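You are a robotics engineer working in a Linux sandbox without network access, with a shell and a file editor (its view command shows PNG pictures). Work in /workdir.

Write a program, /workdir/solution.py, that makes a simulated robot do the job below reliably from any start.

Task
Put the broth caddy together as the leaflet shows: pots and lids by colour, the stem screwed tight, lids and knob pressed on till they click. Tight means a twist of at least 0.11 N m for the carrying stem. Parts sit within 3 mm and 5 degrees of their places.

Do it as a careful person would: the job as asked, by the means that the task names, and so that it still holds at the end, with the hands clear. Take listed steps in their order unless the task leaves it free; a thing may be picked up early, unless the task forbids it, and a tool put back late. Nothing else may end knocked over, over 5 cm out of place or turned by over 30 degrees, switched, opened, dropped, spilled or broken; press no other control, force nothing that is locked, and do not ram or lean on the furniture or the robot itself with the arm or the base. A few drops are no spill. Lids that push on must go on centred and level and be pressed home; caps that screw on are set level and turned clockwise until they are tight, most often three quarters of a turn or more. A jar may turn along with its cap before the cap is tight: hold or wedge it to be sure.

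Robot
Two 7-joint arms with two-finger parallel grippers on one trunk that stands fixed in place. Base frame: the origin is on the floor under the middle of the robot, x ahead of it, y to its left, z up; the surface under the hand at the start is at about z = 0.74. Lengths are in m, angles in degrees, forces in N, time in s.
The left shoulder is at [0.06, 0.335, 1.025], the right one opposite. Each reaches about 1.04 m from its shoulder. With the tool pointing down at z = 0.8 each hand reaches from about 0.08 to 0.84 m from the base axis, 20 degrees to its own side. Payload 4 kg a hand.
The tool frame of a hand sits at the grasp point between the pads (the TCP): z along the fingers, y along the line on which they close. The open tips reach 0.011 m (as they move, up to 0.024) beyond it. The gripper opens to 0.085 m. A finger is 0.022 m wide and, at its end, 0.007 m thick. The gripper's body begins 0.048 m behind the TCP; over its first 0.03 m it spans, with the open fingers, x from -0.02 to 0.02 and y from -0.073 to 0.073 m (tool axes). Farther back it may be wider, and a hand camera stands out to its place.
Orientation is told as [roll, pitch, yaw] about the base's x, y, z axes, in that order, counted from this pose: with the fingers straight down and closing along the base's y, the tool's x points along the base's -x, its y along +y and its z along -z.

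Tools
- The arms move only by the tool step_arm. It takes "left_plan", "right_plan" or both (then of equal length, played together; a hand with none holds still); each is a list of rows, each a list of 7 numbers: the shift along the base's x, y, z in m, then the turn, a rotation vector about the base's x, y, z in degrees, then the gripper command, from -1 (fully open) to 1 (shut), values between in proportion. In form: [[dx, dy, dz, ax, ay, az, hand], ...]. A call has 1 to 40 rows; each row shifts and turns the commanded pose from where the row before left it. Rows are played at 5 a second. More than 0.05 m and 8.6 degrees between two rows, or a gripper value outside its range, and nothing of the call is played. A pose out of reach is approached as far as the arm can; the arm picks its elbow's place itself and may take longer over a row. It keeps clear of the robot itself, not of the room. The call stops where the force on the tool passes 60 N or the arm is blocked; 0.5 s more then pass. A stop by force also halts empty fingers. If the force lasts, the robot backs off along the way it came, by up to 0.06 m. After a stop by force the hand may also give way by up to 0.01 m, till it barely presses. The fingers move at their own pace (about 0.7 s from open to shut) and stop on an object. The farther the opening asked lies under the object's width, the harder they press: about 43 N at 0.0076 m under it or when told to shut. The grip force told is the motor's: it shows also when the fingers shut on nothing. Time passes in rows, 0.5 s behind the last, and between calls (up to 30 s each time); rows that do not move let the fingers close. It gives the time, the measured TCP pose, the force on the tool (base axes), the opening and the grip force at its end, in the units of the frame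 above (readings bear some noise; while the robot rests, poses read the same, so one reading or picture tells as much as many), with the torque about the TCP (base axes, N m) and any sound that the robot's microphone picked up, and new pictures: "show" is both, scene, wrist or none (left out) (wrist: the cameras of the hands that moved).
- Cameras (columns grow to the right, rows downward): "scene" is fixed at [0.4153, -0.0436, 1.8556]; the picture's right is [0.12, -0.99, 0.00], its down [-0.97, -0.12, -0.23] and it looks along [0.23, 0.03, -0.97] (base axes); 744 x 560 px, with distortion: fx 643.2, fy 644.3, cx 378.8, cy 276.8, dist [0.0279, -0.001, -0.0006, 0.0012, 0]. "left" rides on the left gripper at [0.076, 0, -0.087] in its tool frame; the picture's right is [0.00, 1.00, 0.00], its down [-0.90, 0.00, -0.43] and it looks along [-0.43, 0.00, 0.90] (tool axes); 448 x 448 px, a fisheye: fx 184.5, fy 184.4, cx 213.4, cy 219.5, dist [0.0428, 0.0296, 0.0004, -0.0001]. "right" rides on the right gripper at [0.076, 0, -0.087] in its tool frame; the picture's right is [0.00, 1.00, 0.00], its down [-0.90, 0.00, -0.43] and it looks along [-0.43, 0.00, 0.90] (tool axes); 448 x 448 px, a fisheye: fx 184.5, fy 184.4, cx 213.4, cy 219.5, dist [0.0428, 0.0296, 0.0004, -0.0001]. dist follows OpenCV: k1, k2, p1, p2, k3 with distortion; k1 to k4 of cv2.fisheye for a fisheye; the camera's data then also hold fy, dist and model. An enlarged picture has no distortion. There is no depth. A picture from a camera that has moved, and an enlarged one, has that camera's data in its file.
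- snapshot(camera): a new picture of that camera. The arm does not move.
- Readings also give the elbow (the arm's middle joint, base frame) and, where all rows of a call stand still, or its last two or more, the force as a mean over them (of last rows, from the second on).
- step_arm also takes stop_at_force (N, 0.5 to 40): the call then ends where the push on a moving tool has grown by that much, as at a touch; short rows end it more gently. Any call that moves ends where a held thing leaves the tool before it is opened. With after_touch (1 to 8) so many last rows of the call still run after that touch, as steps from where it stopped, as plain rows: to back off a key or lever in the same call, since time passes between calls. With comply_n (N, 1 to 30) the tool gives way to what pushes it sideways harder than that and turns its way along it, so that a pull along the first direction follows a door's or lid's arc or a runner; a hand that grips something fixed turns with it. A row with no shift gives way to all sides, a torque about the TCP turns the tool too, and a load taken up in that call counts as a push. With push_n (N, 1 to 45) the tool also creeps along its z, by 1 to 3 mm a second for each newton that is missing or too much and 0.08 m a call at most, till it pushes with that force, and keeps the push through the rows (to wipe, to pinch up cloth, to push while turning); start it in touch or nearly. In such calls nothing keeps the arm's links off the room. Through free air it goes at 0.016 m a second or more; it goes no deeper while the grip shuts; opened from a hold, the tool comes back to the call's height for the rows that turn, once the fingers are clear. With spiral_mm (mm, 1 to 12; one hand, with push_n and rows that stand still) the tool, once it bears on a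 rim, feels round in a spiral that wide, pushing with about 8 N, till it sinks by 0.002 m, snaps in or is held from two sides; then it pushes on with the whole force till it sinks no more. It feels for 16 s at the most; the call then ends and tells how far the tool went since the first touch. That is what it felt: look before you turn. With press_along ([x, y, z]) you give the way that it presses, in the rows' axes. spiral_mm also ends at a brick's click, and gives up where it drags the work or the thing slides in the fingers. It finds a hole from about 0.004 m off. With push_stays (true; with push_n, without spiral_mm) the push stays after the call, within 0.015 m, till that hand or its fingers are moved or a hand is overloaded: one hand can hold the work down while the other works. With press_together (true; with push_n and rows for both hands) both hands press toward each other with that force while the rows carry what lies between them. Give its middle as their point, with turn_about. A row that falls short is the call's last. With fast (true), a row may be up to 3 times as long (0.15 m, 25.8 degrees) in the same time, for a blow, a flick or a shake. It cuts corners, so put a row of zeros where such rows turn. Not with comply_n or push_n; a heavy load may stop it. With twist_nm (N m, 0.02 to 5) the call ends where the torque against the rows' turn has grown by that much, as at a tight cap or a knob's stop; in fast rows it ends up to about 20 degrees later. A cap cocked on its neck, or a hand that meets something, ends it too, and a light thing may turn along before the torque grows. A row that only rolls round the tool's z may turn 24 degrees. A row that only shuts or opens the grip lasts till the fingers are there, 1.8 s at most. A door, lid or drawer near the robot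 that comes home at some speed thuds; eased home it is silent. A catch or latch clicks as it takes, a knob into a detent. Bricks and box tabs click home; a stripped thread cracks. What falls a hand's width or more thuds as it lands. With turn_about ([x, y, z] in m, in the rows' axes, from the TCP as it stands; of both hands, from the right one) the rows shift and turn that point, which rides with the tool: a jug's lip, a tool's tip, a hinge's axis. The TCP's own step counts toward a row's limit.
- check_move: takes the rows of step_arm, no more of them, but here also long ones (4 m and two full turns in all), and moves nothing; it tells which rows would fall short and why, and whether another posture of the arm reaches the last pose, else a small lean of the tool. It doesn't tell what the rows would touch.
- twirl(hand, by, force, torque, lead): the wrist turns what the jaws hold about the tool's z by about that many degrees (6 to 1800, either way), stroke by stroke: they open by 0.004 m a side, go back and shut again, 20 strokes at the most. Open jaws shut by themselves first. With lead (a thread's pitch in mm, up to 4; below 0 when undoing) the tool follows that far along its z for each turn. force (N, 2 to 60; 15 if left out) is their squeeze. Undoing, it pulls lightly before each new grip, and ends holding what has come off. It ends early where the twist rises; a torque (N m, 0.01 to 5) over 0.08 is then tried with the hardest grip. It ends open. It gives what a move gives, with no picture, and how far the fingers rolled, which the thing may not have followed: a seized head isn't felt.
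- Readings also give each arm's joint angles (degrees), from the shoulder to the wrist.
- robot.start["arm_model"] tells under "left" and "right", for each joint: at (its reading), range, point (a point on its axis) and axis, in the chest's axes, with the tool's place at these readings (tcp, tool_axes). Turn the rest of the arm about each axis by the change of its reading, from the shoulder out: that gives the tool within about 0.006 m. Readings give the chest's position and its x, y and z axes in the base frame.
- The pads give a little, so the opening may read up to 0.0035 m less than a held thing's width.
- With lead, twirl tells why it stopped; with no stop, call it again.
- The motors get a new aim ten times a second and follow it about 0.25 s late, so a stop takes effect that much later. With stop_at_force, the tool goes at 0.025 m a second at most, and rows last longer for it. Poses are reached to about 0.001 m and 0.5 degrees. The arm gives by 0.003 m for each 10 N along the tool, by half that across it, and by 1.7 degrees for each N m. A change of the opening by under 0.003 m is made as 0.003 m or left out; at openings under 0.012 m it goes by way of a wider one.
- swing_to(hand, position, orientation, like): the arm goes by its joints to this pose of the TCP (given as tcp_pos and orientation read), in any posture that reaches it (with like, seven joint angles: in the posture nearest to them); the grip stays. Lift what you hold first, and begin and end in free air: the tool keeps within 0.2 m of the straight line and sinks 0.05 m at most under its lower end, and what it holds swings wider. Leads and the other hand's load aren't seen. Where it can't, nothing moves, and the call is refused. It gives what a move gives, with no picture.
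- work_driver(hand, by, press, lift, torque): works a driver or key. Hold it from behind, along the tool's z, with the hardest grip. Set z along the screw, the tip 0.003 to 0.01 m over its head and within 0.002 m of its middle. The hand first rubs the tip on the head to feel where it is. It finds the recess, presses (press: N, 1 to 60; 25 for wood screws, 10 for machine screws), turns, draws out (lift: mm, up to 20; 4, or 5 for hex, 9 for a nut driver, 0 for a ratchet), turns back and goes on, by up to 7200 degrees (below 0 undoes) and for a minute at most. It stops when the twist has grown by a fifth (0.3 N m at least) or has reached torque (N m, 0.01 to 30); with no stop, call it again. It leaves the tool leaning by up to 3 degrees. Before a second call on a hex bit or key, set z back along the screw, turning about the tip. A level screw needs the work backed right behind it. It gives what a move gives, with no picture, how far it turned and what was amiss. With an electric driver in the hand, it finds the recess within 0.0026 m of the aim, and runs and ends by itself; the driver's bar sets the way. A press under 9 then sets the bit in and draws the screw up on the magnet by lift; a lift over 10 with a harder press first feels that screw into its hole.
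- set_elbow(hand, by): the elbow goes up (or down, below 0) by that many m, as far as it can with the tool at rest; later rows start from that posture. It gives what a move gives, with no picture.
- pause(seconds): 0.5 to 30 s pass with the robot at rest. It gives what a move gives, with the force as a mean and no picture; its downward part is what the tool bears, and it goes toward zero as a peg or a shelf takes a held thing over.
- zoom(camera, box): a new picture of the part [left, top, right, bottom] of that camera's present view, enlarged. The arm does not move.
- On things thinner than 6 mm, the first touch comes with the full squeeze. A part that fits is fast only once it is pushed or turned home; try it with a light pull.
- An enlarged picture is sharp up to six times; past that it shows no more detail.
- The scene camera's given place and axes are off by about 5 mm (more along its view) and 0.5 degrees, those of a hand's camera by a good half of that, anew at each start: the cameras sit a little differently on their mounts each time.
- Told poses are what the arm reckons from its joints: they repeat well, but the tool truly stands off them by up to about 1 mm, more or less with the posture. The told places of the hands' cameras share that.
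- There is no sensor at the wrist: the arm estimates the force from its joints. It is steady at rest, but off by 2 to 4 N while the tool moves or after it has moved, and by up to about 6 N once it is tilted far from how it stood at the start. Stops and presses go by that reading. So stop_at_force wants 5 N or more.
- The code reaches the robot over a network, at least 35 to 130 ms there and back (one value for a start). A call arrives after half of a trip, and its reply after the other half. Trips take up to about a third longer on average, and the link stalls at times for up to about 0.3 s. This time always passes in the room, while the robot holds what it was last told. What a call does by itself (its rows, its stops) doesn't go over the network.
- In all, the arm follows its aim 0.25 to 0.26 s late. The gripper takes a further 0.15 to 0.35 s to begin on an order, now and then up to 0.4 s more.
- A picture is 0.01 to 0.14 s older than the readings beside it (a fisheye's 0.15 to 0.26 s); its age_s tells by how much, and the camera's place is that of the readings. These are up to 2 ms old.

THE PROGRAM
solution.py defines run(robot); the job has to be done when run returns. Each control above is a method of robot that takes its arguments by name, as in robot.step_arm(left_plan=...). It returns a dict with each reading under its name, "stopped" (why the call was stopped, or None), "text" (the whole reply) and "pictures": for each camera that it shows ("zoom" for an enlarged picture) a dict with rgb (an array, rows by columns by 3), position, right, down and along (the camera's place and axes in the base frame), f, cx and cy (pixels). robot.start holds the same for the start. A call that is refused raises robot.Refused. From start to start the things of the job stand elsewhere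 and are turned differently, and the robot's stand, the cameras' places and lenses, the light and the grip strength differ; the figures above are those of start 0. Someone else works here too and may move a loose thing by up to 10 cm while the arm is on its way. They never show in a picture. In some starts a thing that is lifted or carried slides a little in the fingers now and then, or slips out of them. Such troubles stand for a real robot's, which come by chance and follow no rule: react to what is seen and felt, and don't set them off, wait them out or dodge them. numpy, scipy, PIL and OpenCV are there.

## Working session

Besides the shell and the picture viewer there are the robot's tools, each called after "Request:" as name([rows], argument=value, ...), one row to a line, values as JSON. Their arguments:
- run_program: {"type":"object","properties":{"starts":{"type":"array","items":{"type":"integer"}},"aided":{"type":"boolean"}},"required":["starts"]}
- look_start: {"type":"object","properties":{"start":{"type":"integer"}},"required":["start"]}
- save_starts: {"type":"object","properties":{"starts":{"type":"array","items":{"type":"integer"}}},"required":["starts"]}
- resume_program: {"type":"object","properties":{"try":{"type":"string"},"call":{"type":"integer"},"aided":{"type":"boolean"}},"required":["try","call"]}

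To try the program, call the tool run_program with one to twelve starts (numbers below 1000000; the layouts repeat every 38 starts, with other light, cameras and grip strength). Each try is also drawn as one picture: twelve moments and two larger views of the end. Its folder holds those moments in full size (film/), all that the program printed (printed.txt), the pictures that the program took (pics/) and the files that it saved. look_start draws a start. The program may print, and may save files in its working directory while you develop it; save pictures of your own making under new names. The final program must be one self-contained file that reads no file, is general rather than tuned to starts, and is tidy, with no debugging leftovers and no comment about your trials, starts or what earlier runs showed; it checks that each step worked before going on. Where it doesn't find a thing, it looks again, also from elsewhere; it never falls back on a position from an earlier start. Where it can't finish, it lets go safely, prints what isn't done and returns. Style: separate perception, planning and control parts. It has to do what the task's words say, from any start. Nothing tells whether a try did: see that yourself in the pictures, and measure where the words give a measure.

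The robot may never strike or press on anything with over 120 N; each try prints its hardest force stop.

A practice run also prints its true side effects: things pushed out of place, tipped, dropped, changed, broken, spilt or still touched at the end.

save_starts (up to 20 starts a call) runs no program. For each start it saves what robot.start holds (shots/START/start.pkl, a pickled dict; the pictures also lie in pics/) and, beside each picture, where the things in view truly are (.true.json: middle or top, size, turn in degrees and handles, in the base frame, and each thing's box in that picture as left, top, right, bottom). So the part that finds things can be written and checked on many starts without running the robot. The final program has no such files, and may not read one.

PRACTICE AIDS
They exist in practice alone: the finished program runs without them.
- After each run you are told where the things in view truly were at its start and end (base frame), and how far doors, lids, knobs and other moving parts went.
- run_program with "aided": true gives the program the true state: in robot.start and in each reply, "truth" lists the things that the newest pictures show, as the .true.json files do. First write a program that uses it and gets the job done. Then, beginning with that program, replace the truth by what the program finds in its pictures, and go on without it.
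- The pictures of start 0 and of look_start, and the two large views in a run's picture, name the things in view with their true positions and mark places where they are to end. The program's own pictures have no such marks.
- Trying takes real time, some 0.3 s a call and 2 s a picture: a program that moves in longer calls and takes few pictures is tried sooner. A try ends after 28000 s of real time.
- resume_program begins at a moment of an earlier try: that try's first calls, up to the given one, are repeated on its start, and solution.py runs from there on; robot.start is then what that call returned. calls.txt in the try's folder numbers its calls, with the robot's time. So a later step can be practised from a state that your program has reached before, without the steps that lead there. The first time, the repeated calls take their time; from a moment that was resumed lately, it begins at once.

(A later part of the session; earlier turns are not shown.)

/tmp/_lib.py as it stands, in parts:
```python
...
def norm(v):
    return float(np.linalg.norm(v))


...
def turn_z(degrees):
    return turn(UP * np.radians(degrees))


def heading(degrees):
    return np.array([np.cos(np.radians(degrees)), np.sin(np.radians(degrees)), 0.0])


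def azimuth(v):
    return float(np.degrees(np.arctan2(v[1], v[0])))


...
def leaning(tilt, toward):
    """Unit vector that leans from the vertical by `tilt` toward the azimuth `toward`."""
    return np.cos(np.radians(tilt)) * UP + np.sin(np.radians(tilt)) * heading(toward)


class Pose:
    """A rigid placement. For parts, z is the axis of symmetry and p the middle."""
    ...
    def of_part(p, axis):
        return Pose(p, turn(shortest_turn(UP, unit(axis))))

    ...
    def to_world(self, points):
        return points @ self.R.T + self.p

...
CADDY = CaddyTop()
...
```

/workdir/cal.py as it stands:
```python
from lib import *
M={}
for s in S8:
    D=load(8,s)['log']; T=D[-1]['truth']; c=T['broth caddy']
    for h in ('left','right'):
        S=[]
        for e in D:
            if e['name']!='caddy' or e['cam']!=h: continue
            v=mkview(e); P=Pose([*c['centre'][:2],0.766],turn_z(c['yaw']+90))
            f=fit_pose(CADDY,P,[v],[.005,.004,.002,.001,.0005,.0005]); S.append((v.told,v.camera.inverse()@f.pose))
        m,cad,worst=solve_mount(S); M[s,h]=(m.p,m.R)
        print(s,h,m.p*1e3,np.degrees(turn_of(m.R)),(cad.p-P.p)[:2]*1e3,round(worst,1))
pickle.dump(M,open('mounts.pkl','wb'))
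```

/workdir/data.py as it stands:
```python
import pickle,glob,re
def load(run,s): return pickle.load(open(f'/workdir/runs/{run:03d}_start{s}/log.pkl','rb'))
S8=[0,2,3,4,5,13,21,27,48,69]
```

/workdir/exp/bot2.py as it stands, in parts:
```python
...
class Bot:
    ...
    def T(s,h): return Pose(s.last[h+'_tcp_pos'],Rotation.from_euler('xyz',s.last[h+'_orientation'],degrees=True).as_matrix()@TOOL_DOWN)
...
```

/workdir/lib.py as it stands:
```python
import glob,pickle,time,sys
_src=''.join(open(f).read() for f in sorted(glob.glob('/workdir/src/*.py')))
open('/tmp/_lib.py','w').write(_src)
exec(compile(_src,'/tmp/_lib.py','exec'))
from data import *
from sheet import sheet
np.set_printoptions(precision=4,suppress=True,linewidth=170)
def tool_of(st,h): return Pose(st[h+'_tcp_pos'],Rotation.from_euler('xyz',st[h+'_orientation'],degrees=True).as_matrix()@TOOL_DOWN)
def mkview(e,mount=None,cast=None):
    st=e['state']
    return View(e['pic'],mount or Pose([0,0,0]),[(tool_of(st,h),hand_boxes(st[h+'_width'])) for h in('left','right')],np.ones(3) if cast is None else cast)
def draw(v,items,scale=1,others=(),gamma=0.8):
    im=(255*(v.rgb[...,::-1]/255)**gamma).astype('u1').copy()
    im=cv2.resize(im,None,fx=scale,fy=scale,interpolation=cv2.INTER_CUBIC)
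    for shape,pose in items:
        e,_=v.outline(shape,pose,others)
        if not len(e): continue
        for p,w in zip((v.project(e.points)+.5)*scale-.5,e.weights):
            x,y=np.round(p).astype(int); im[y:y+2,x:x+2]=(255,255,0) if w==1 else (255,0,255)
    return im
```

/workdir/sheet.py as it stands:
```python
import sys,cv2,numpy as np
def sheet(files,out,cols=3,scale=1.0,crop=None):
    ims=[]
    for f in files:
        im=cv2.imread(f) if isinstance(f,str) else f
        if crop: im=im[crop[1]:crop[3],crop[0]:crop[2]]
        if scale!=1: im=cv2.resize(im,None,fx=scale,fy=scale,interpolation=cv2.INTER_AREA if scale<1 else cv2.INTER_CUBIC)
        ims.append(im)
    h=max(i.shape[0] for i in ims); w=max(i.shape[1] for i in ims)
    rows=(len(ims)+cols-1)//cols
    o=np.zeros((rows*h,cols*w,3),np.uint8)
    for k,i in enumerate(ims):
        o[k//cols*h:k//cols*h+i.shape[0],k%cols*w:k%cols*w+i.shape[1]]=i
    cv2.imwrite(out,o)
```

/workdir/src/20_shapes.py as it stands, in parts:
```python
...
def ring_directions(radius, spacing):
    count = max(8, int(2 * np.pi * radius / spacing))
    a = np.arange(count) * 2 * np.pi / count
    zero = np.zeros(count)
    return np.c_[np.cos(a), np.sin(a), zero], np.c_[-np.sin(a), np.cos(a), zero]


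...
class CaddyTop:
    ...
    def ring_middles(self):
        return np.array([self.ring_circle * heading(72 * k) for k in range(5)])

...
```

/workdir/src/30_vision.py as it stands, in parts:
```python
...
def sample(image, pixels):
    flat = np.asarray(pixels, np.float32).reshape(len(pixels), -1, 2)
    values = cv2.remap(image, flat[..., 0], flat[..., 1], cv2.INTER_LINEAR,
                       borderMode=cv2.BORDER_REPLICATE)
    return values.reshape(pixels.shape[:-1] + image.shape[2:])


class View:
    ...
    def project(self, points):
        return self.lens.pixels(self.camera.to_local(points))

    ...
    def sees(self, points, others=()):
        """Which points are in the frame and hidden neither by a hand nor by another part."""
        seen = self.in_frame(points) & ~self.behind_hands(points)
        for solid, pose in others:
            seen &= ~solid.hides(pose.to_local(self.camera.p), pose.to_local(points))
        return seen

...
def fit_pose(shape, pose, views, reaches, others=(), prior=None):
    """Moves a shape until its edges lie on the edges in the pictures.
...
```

```bash
cd /workdir; sed -i 's/\[.005,.004,.002,.001,.0005,.0005\]/[.012,.008,.005,.004,.002,.001,.0005,.0005]/' cal.py; python3 cal.py | awk '$NF>3'; cat > geo2.py <<'E'
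from geofit import *
M=pickle.load(open('mounts.pkl','rb'))
SH={'broth pot':POT,'pot lid':LID,'stem':STEM,'knob':KNOB}
out=[]
for s in S8:
    D=load(8,s)['log']; T=D[-1]['truth']
    for n,t in T.items():
        es=[e for e in D if e['name']==n]
        if not es: continue
        k=[k for k in SH if k in n][0]; S=SH[k]
        views=[mkview(e,Pose(*M[s,e['cam']])) for e in es]
        fs=[fit_pose(S,Pose.of_part(t['centre'],leaning(t['tilt'],a)),views,[.004,.003,.002,.001]) for a in (range(0,360,30) if t['tilt'] else [0])]
        f=max(fs,key=lambda f:f.support); f=fit_pose(S,f.pose,views,[.001,.0005,.0005])
        out.append((s,n,k,f.pose.p,f.pose.R))
        if t['tilt'] or f.support<.6: print(s,n,(f.pose.p-t['centre'])*1e3,t['tilt'],round(f.pose.tilt,1),round(azimuth(f.pose.axis)),t['yaw'],round(f.support,2),round(f.sharp,2))
pickle.dump(out,open('poses.pkl','wb'))
E
time python3 geo2.py
```

```text
48 right [-0.6696 -5.2989  1.5362] [-1.4968  0.3812  0.2627] [-1.3916  0.4583] 32.3
0 green broth pot [-0.4205 -0.2285 -0.982 ] 13 13.1 92 -18.0 0.91 0.77
0 blue broth pot [-0.1734  0.0306 -1.0036] 19 19.0 90 178.0 0.92 0.78
0 carrying stem [-0.7317  0.6739 -5.2573] 90 91.8 -30 57.0 0.72 0.47
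0 carrying knob [-0.7987  0.4017 -1.0745] 51 50.6 -104 180.0 0.83 0.64
2 blue broth pot [ 1.4456 -0.8812  0.0388] 14 14.1 91 -161.0 0.93 0.8
2 white broth pot [ 1.2669 -0.0109 -0.6037] 12 12.9 -178 -116.0 0.72 0.48
2 carrying stem [ 2.1511  0.4307 -1.4233] 90 91.6 -172 127.0 0.82 0.51
3 carrying stem [-0.0408  0.2731 -4.3153] 90 88.6 -124 137.0 0.36 0.19
3 blue pot lid [1.3204 1.4168 0.2791] 17 17.0 -90 116.0 0.93 0.85
4 carrying stem [-0.3037 -0.4631  1.2086] 96 99.0 -31 -41.0 0.28 0.16
5 white broth pot [0.1299 0.3423 0.1794] 16 15.9 -180 -91.0 0.86 0.63
5 carrying stem [-0.3274  0.1427  1.0103] 90 89.5 -95 -117.0 0.82 0.68
13 yellow broth pot [-0.2922  0.8915 -0.8888] 18 18.0 90 -147.0 0.91 0.74
13 carrying stem [ 0.4201  0.9027 -1.7292] 90 92.7 -35 51.0 0.37 0.21
21 blue broth pot [-0.3273 -0.0101 -0.1844] 13 12.6 92 95.0 0.91 0.78
21 white broth pot [ 0.2328  0.3168 -0.7741] 19 19.4 -179 142.0 0.9 0.65
21 carrying stem [ 0.0669  0.1468 -1.0023] 90 90.2 57 -33.0 0.75 0.57
21 red pot lid [ 0.4516 -1.6306 -0.7103] 15 14.8 -90 60.0 0.94 0.85
21 blue pot lid [ 0.6078 -2.4885 -0.2979] 25 24.3 -90 -133.0 0.88 0.79
27 carrying stem [-0.1448  0.3636  0.1304] 90 86.3 -174 -172.0 0.33 0.18
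27 carrying knob [-0.3011 -0.8267  2.0982] 90 90.0 2 -88.0 0.66 0.48
48 white broth pot [0.0245 0.0165 0.0247] 16 16.2 -180 -64.0 0.75 0.53
48 carrying stem [-0.0417  3.0319 -8.012 ] 90 92.0 -1 170.0 0.68 0.46
69 yellow broth pot [ 0.4175 -0.7959 -0.783 ] 14 13.3 -179 -179.0 0.92 0.79
69 carrying stem [ 0.2442  1.3244 -1.3929] 90 92.1 119 120.0 0.32 0.19
69 carrying knob [ 2.6123  0.1181 -0.2507] 51 51.9 -127 -22.0 0.83 0.6
69 red pot lid [ 2.2079  0.4368 -1.3216] 19 19.0 -90 79.0 0.91 0.83
real	0m15.763s
user	0m15.634s
sys	0m0.091s
```

```bash
cd /workdir; cat > col.py <<'E'
from lib import *
import matplotlib
E
python3 col.py 2>&1 | tail -1; cat > col.py <<'E'
from lib import *
M=pickle.load(open('mounts.pkl','rb')); P=pickle.load(open('poses.pkl','rb'))
cl={}
def feat(rgb,cast):
    x=(rgb+2)/cast; s=x.sum(-1,keepdims=True); return np.c_[(x[:,0]-x[:,1])/s[:,0],(x[:,0]+x[:,1]-2*x[:,2])/s[:,0],s[:,0]/3]
for s in S8:
    D=load(8,s)['log']; T=D[-1]['truth']; c=T['broth caddy']; C=Pose([*c['centre'][:2],0.766],turn_z(c['yaw']+90))
    for h in ('left','right'):
        e=[e for e in D if e['name']=='caddy' and e['cam']==h][0]; v=mkview(e,Pose(*M[s,h]))
        pts=C.to_world(np.array([r*heading(a) for a in range(0,360,10) for r in(.015,.025)]+[.088*heading(36+72*k+d) for k in range(5) for d in(-5,0,5)]))
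        g=np.median(sample(v.smooth,v.project(pts)),0); cast=g/g.mean()
        es=[e for e in D if e['name'] in('survey','survey2','caddyfish') and e['cam']==h]; vv=mkview(es[0])
        px=vv.smooth[40:240,60:380].reshape(-1,3); px=px[px.min(1)>20]; ch=px/px.mean(1,keepdims=True); top=ch[ch[:,2]>np.percentile(ch[:,2],60)]
        print(s,h,g.round(),cast.round(2),np.median(top,0).round(2))
        for k,n in enumerate(['green','blue','white','red','yellow']):
            pts=C.to_world(CADDY.ring_middles()[k]+.029*ring_directions(.029,.005)[0]); cl.setdefault('ring '+n,[]).append(feat(sample(v.smooth,v.project(pts)),cast))
        for e in es:
            v=mkview(e,Pose(*M[s,h]))
            for n,t in T.items():
                if 'caddy' in n or 'pack' in n or 'mailer' in n: continue
                c0=np.array(t['centre']); r=.02 if 'pot' in n else .006
                if 'board' in n:
                    pts=c0+np.random.uniform(-1,1,(200,3))*[.14,.12,0]; n='wood'
                else: pts=c0+np.array([heading(a)*r*q for a in range(0,360,20) for q in(.3,.6,.85)])
                if n!='wood' and (not v.sees(pts).all() or norm((c0-v.camera.p)[:2])>.25): continue
                pts=pts[v.sees(pts)]
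                if len(pts): cl.setdefault(n,[]).append(feat(sample(v.smooth,v.project(pts)),cast))
            pts=np.array([.36,0,.74])+np.random.uniform(-1,1,(200,3))*[.05,.5,0]; pts=pts[v.sees(pts)]
            if len(pts): cl.setdefault('table',[]).append(feat(sample(v.smooth,v.project(pts)),cast))
for n,x in sorted(cl.items()):
    x=np.concatenate(x); print(f'{n:18s}',*[np.percentile(x[:,i],[3,15,50,85,97]).round(2 if i<2 else 0) for i in range(3)])
E
python3 col.py
```

```text
ModuleNotFoundError: No module named 'matplotlib'
0 left [96. 71. 50.] [1.33 0.98 0.69] [1.31 1.   0.69]
0 right [88. 63. 42.] [1.36 0.98 0.66] [1.33 0.99 0.67]
2 left [125.  93.  68.] [1.31 0.98 0.71] [1.28 0.99 0.73]
2 right [81. 60. 43.] [1.32 0.98 0.7 ] [1.31 0.99 0.7 ]
3 left [109.  83.  62.] [1.28 0.98 0.73] [1.24 1.   0.76]
3 right [68. 53. 40.] [1.27 0.98 0.75] [1.3 1.  0.7]
4 left [110.  83.  58.] [1.31 0.99 0.7 ] [1.27 1.   0.73]
4 right [94. 70. 51.] [1.31 0.98 0.71] [1.33 0.99 0.67]
5 left [99. 75. 53.] [1.31 0.99 0.7 ] [1.27 1.   0.73]
5 right [83. 58. 37.] [1.4  0.97 0.63] [1.34 0.98 0.68]
13 left [118.  83.  57.] [1.37 0.97 0.66] [1.33 0.98 0.69]
13 right [81. 62. 46.] [1.28 0.98 0.73] [1.3  1.01 0.7 ]
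21 left [97. 74. 54.] [1.29 0.99 0.73] [1.26 0.99 0.74]
21 right [62. 47. 34.] [1.3  0.98 0.72] [1.32 0.99 0.69]
27 left [119.  88.  63.] [1.32 0.98 0.69] [1.29 0.99 0.72]
27 right [85. 63. 46.] [1.31 0.97 0.72] [1.33 0.99 0.68]
48 left [110.  82.  53.] [1.35 1.01 0.64] [1.34 1.01 0.64]
48 right [91. 65. 41.] [1.38 0.99 0.63] [1.37 1.   0.63]
69 left [121.  85.  59.] [1.37 0.96 0.67] [1.33 0.98 0.69]
69 right [97. 73. 55.] [1.29 0.97 0.74] [1.31 0.99 0.71]
blue broth pot     [-0.17 -0.14 -0.11 -0.06 -0.04] [-1.17 -1.05 -0.84 -0.61 -0.55] [ 6.  9. 15. 62. 76.]
blue pot lid       [-0.15 -0.14 -0.13 -0.1  -0.05] [-0.79 -0.72 -0.62 -0.51 -0.28] [ 43.  59.  78.  99. 123.]
carrying knob      [0.01 0.01 0.04 0.04 0.05] [0.01 0.03 0.16 0.19 0.2 ] [23. 26. 31. 43. 59.]
carrying stem      [-0.02  0.    0.03  0.06  0.08] [-0.09  0.01  0.12  0.25  0.31] [12. 17. 26. 44. 68.]
green broth pot    [-0.54 -0.46 -0.32 -0.26 -0.23] [0.12 0.22 0.33 0.43 0.52] [ 4.  6. 18. 46. 54.]
green pot lid      [-0.38 -0.31 -0.27 -0.2  -0.1 ] [0.08 0.2  0.31 0.4  0.5 ] [19. 28. 41. 64. 92.]
red broth pot      [0.37 0.46 0.55 0.7  0.76] [0.37 0.5  0.64 0.75 0.82] [ 7. 10. 25. 43. 56.]
red pot lid        [0.21 0.3  0.46 0.54 0.66] [0.23 0.36 0.58 0.71 0.81] [ 31.  40.  59.  79. 101.]
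ring blue          [-0.14 -0.14 -0.13 -0.12 -0.1 ] [-0.71 -0.69 -0.66 -0.59 -0.54] [40. 57. 74. 88. 95.]
ring green         [-0.32 -0.31 -0.29 -0.26 -0.22] [0.19 0.22 0.25 0.29 0.33] [31. 39. 52. 64. 68.]
ring red           [0.35 0.4  0.47 0.52 0.56] [0.41 0.48 0.59 0.68 0.73] [33. 43. 58. 70. 81.]
ring white         [-0.01 -0.01 -0.01  0.    0.01] [-0.03 -0.01  0.01  0.05  0.08] [ 98. 118. 144. 164. 179.]
ring yellow        [0.05 0.07 0.08 0.1  0.11] [0.71 0.81 0.9  0.94 0.96] [ 52.  66.  87. 105. 114.]
table              [-0.03 -0.02 -0.01 -0.    0.01] [-0.09 -0.05 -0.01  0.04  0.06] [ 92. 121. 151. 174. 197.]
white broth pot    [-0.02 -0.    0.02  0.04  0.06] [-0.06 -0.01  0.1   0.17  0.24] [ 23.  31.  74. 117. 140.]
white pot lid      [-0.02 -0.01  0.01  0.02  0.03] [-0.08 -0.01  0.06  0.11  0.14] [ 65.  79. 117. 155. 183.]
wood               [-0.24  0.07  0.1   0.13  0.48] [-0.07  0.25  0.35  0.45  0.76] [ 21.  44.  77. 101. 123.]
yellow broth pot   [0.07 0.1  0.2  0.24 0.28] [0.62 0.73 0.82 0.88 0.96] [13. 16. 23. 71. 95.]
yellow pot lid     [0.05 0.08 0.1  0.12 0.15] [0.71 0.8  0.87 0.92 0.96] [ 31.  41.  59.  90. 113.]
```

```bash
cd /workdir && ls && cat src/00_head.py src/10_geometry.py src/20_shapes.py
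```

```text
cal.py
col.py
data.py
dump.py
exp
geo0.py
geo1.py
geo2.py
geofit.py
lib.py
mounts.pkl
pics
poses.pkl
runs
sheet.py
shots
solution.py
src
start0
import cv2
import numpy as np
from scipy.optimize import least_squares
from scipy.spatial.transform import Rotation

TABLE_Z = 0.74
CREASE_WEIGHT = 0.3
FAINT_EDGE = 0.02
FIELD_COSINE = np.cos(np.radians(63))

CADDY_TOP_Z = TABLE_Z + 0.026

# ======================================================================================
# Geometry
# ======================================================================================

UP = np.array([0.0, 0.0, 1.0])
TOOL_DOWN = np.diag([-1.0, 1.0, -1.0])


def unit(v):
    v = np.asarray(v, float)
    return v / np.maximum(np.linalg.norm(v, axis=-1, keepdims=True), 1e-12)


def norm(v):
    return float(np.linalg.norm(v))


def turn(rotvec):
    return cv2.Rodrigues(np.asarray(rotvec, float))[0]


def turn_of(matrix):
    return Rotation.from_matrix(matrix).as_rotvec()


def turn_z(degrees):
    return turn(UP * np.radians(degrees))


def heading(degrees):
    return np.array([np.cos(np.radians(degrees)), np.sin(np.radians(degrees)), 0.0])


def azimuth(v):
    return float(np.degrees(np.arctan2(v[1], v[0])))


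def angle(a, b):
    return float(np.degrees(np.arccos(np.clip(unit(a) @ unit(b), -1, 1))))


def wrap(degrees):
    return (degrees + 180.0) % 360.0 - 180.0


def shortest_turn(a, b):
    """Rotation vector that carries direction a to direction b."""
    axis = np.cross(a, b)
    if norm(axis) < 1e-9:
        axis = np.cross(a, [1.0, 0.0, 0.0] if abs(a[0]) < 0.9 else [0.0, 1.0, 0.0])
    return unit(axis) * np.radians(angle(a, b))


def leaning(tilt, toward):
    """Unit vector that leans from the vertical by `tilt` toward the azimuth `toward`."""
    return np.cos(np.radians(tilt)) * UP + np.sin(np.radians(tilt)) * heading(toward)


class Pose:
    """A rigid placement. For parts, z is the axis of symmetry and p the middle."""

    def __init__(self, p, R=None):
        self.p = np.array(p, float)
        self.R = np.eye(3) if R is None else np.array(R, float)

    @staticmethod
    def of_part(p, axis):
        return Pose(p, turn(shortest_turn(UP, unit(axis))))

    @staticmethod
    def of_tool(p, yaw, back=UP):
        """Tool pose whose wrist lies in the direction `back` from the fingers."""
        return Pose(p, turn(shortest_turn(UP, unit(back))) @ turn_z(yaw) @ TOOL_DOWN)

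    @property
    def axis(self):
        return self.R[:, 2]

    @property
    def tilt(self):
        return angle(self.axis, UP)

    def __matmul__(self, other):
        return Pose(self.p + self.R @ other.p, self.R @ other.R)

    def inverse(self):
        return Pose(-self.R.T @ self.p, self.R.T)

    def to_world(self, points):
        return points @ self.R.T + self.p

    def to_local(self, points):
        return (points - self.p) @ self.R

    def shifted(self, by):
        return Pose(self.p + by, self.R)

    def at_height(self, z):
        return Pose([self.p[0], self.p[1], z], self.R)

    def lean_and_yaw(self):
        """Splits a tool pose into a lean (rotation vector) and a yaw (degrees)."""
        lean = shortest_turn(UP, -self.axis)
        return lean, azimuth((turn(-lean) @ self.R @ TOOL_DOWN)[:, 0])


# ======================================================================================
# Models of the parts and of the hand
# ======================================================================================


class Outline:
    """Points on edges that a camera should see, with the edge's direction and a weight."""

    def __init__(self, points, tangents, weights):
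        self.points, self.tangents, self.weights = points, tangents, weights

    def __getitem__(self, keep):
        return Outline(self.points[keep], self.tangents[keep], self.weights[keep])

    def __len__(self):
        return len(self.points)

    @staticmethod
    def join(pieces):
        return Outline(*(np.concatenate(column) for column in zip(*pieces)))


def ring_directions(radius, spacing):
    count = max(8, int(2 * np.pi * radius / spacing))
    a = np.arange(count) * 2 * np.pi / count
    zero = np.zeros(count)
    return np.c_[np.cos(a), np.sin(a), zero], np.c_[-np.sin(a), np.cos(a), zero]


class Solid:
    """A solid of revolution, from a profile of (radius, height, rounding) in millimetres."""

    CELL = 0.00025

    def __init__(self, profile):
        table = np.array(profile, float) / 1000
        self.height = table[:, 1].max()
        self.radius = table[:, 0].max()
        self.corners = table[:, :2] - [0, self.height / 2]
        self.rounding = table[:, 2]
        self.reach = float(np.linalg.norm(self.corners, axis=1).max())
        self.sides = np.diff(self.corners, axis=0)
        self.normals = unit(np.c_[self.sides[:, 1], -self.sides[:, 0]])
        shape = (int(self.height / self.CELL) + 1, int(self.radius / self.CELL) + 1)
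        filled = np.zeros(shape, np.uint8)
        cv2.fillPoly(filled, [np.round(table[:, :2] / self.CELL).astype(np.int32)], 1)
        kernel = cv2.getStructuringElement(cv2.MORPH_ELLIPSE, (7, 7))
        padded = cv2.copyMakeBorder(filled, 3, 3, 0, 3, cv2.BORDER_CONSTANT, value=0)
        self.core = cv2.erode(padded, kernel)[3:-3, :-3] > 0

    def edges(self, eye, spacing):
        """Silhouettes (weight 1) and creases (less) as seen from `eye`, in the solid's frame."""
        pieces = []
        for j in range(1, len(self.corners) - 1):
            before, after = self.normals[j - 1], self.normals[j]
            convex = before[0] * after[1] - before[1] * after[0] > 0
            hub = self.corners[j] - self.rounding[j] * (before + after) / (1 + before @ after)
            out, along = ring_directions(self.corners[j, 0], spacing)
            sight = np.c_[hub[0] - out @ eye, np.full(len(out), hub[1] - eye[2])]
            s0, s1 = sight @ before, sight @ after
            rim = (s0 * s1 < 0) & convex
            crease = (s0 < 0) & (s1 < 0) & (before @ after < 0.9)
            grazing = np.abs(s1)[:, None] * before + np.abs(s0)[:, None] * after
            spot = hub + self.rounding[j] * unit(np.where(rim[:, None], grazing, before + after))
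            weights = np.where(rim, 1.0, np.where(crease, CREASE_WEIGHT, 0.0))
            pieces.append((out * spot[:, :1] + UP * spot[:, 1:], along, weights))
        for start, side, normal in zip(self.corners, self.sides, self.normals):
            if normal[0] < 0.3 or norm(side) < 0.003:
                continue
            cosine = (start - [0, eye[2]]) @ normal / (normal[0] * max(norm(eye[:2]), 1e-9))
            count = max(1, int(norm(side) / spacing))
            spots = start + side * ((np.arange(count) + 0.5) / count)[:, None]
            for sign in (-1, 1):
                out = heading(azimuth(eye) + sign * np.degrees(np.arccos(np.clip(cosine, -1, 1))))
                along = np.tile(unit(out * side[0] + UP * side[1]), (count, 1))
                pieces.append((out * spots[:, :1] + UP * spots[:, 1:], along,
                               np.full(count, float(abs(cosine) < 1))))
        return Outline.join(pieces)

    def hides(self, eye, points):
        """Which of the points lie behind the solid as seen from `eye` (the solid's frame)."""
        toward = eye - points
        length = np.linalg.norm(toward, axis=1)
        toward = toward / length[:, None]
        middle = -np.sum(points * toward, axis=1)
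        half = np.sqrt(np.maximum(self.reach ** 2 - np.sum(points ** 2, axis=1) + middle ** 2, 0))
        near, far = np.maximum(middle - half, 0.001), np.minimum(middle + half, length)
        hidden = np.zeros(len(points), bool)
        test = far > near
        steps = near[test, None] + (far - near)[test, None] * np.linspace(0, 1, 48)
        q = points[test, None] + steps[..., None] * toward[test, None]
        row = np.round((q[..., 2] + self.height / 2) / self.CELL).astype(int)
        column = np.round(np.hypot(q[..., 0], q[..., 1]) / self.CELL).astype(int)
        inside = (row >= 0) & (row < self.core.shape[0]) & (column < self.core.shape[1])
        hidden[test] = (inside & self.core[row * inside, column * inside]).any(axis=1)
        return hidden

    def outline(self, eye, spacing):
        edges = self.edges(eye, spacing)
        edges = edges[edges.weights > 0]
        return edges[~self.hides(eye, edges.points)]

    def distance(self, points):
        """Signed distance from the cylinder that wraps the solid."""
        side = np.hypot(points[..., 0], points[..., 1]) - self.radius
        end = np.abs(points[..., 2]) - self.height / 2
        outside = np.hypot(np.maximum(side, 0), np.maximum(end, 0))
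        return outside + np.minimum(np.maximum(side, end), 0)

    def depth_below_middle(self, axis):
        """How far the lowest point lies under the middle when the axis points this way."""
        across = np.hypot(axis[0], axis[1])
        return float(np.max(self.corners[:, 0] * across - self.corners[:, 1] * axis[2]))


class CaddyTop:
    """The flat top of the caddy: its origin is at the foot of the stud, x toward a ring."""

    radius = 0.1019
    thickness = 0.026
    ring_circle = 0.067
    ring_outer = 0.0325
    ring_inner = 0.0255

    def ring_middles(self):
        return np.array([self.ring_circle * heading(72 * k) for k in range(5)])

    def edges(self, eye, spacing):
        pieces = []
        circles = [(np.zeros(3), self.radius, CREASE_WEIGHT)]
        for middle in self.ring_middles():
            circles += [(middle, self.ring_outer, 1.0), (middle, self.ring_inner, CREASE_WEIGHT)]
        for middle, radius, weight in circles:
            out, along = ring_directions(radius, spacing)
            pieces.append((middle + radius * out, along, np.full(len(out), weight)))
        return Outline.join(pieces)

    outline = edges


CADDY = CaddyTop()
POT = Solid([(0, 0, 0), (25, 0, 1.5), (25, 58, 1.2), (22, 58, 1.2), (22, 4, 1.5), (0, 4, 0)])
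LID = Solid([(0, 0, 0), (20, 0, 0), (21.8, 3.5, 0), (21.8, 6, 0), (26, 6, 0), (26, 9, 0),
             (9, 10.6, 0), (10.5, 22, 0), (9.25, 23.5, 0), (0, 23.5, 0)])
STEM = Solid([(0, 15, 0), (4.2, 15, 0), (4.2, 0, 0), (12.5, 0, 0.8), (12.5, 80, 0.8),
              (5.5, 80, 0), (5.5, 89, 0.8), (0, 89, 0)])
KNOB = Solid([(0, 10, 0), (5.7, 10, 0), (5.7, 0, 0), (11.2, 0, 0.5), (11.2, 10, 0), (19, 10, 2),
              (19, 24, 4), (0, 24, 0)])


def tip_reach(opening):
    """How far the finger tips stand beyond the TCP: they swing forward as they close."""
    return float(np.sqrt(0.0575 ** 2 - (opening / 2 - 0.0057) ** 2) - 0.033)


def hand_boxes(opening):
    """The hand as boxes (low corner, high corner) in the tool frame; fingers come first."""
    tip, half = tip_reach(opening), opening / 2
    finger = [((-0.011, half, tip - 0.038), (0.011, half + 0.008, tip)),
              ((-0.009, half, tip - 0.040), (0.009, half + 0.015, tip - 0.019)),
              ((-0.019, half + 0.001, tip - 0.075), (0.019, half + 0.031, tip - 0.036))]
    mirrored = [((a[0], -b[1], a[2]), (b[0], -a[1], b[2])) for a, b in finger]
    span = max(half + 0.031, 0.062)
    body = [((-0.020, -span, -0.085), (0.020, span, -0.048)),
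            ((-0.039, -0.045, -0.150), (0.039, 0.045, -0.078)),
            ((0.040, -0.019, -0.125), (0.100, 0.019, -0.070)),
            ((-0.047, -0.047, -0.350), (0.047, 0.047, -0.150)),
            ((0.040, -0.047, -0.200), (0.085, 0.047, -0.145))]
    return np.array(finger + mirrored + body)
```

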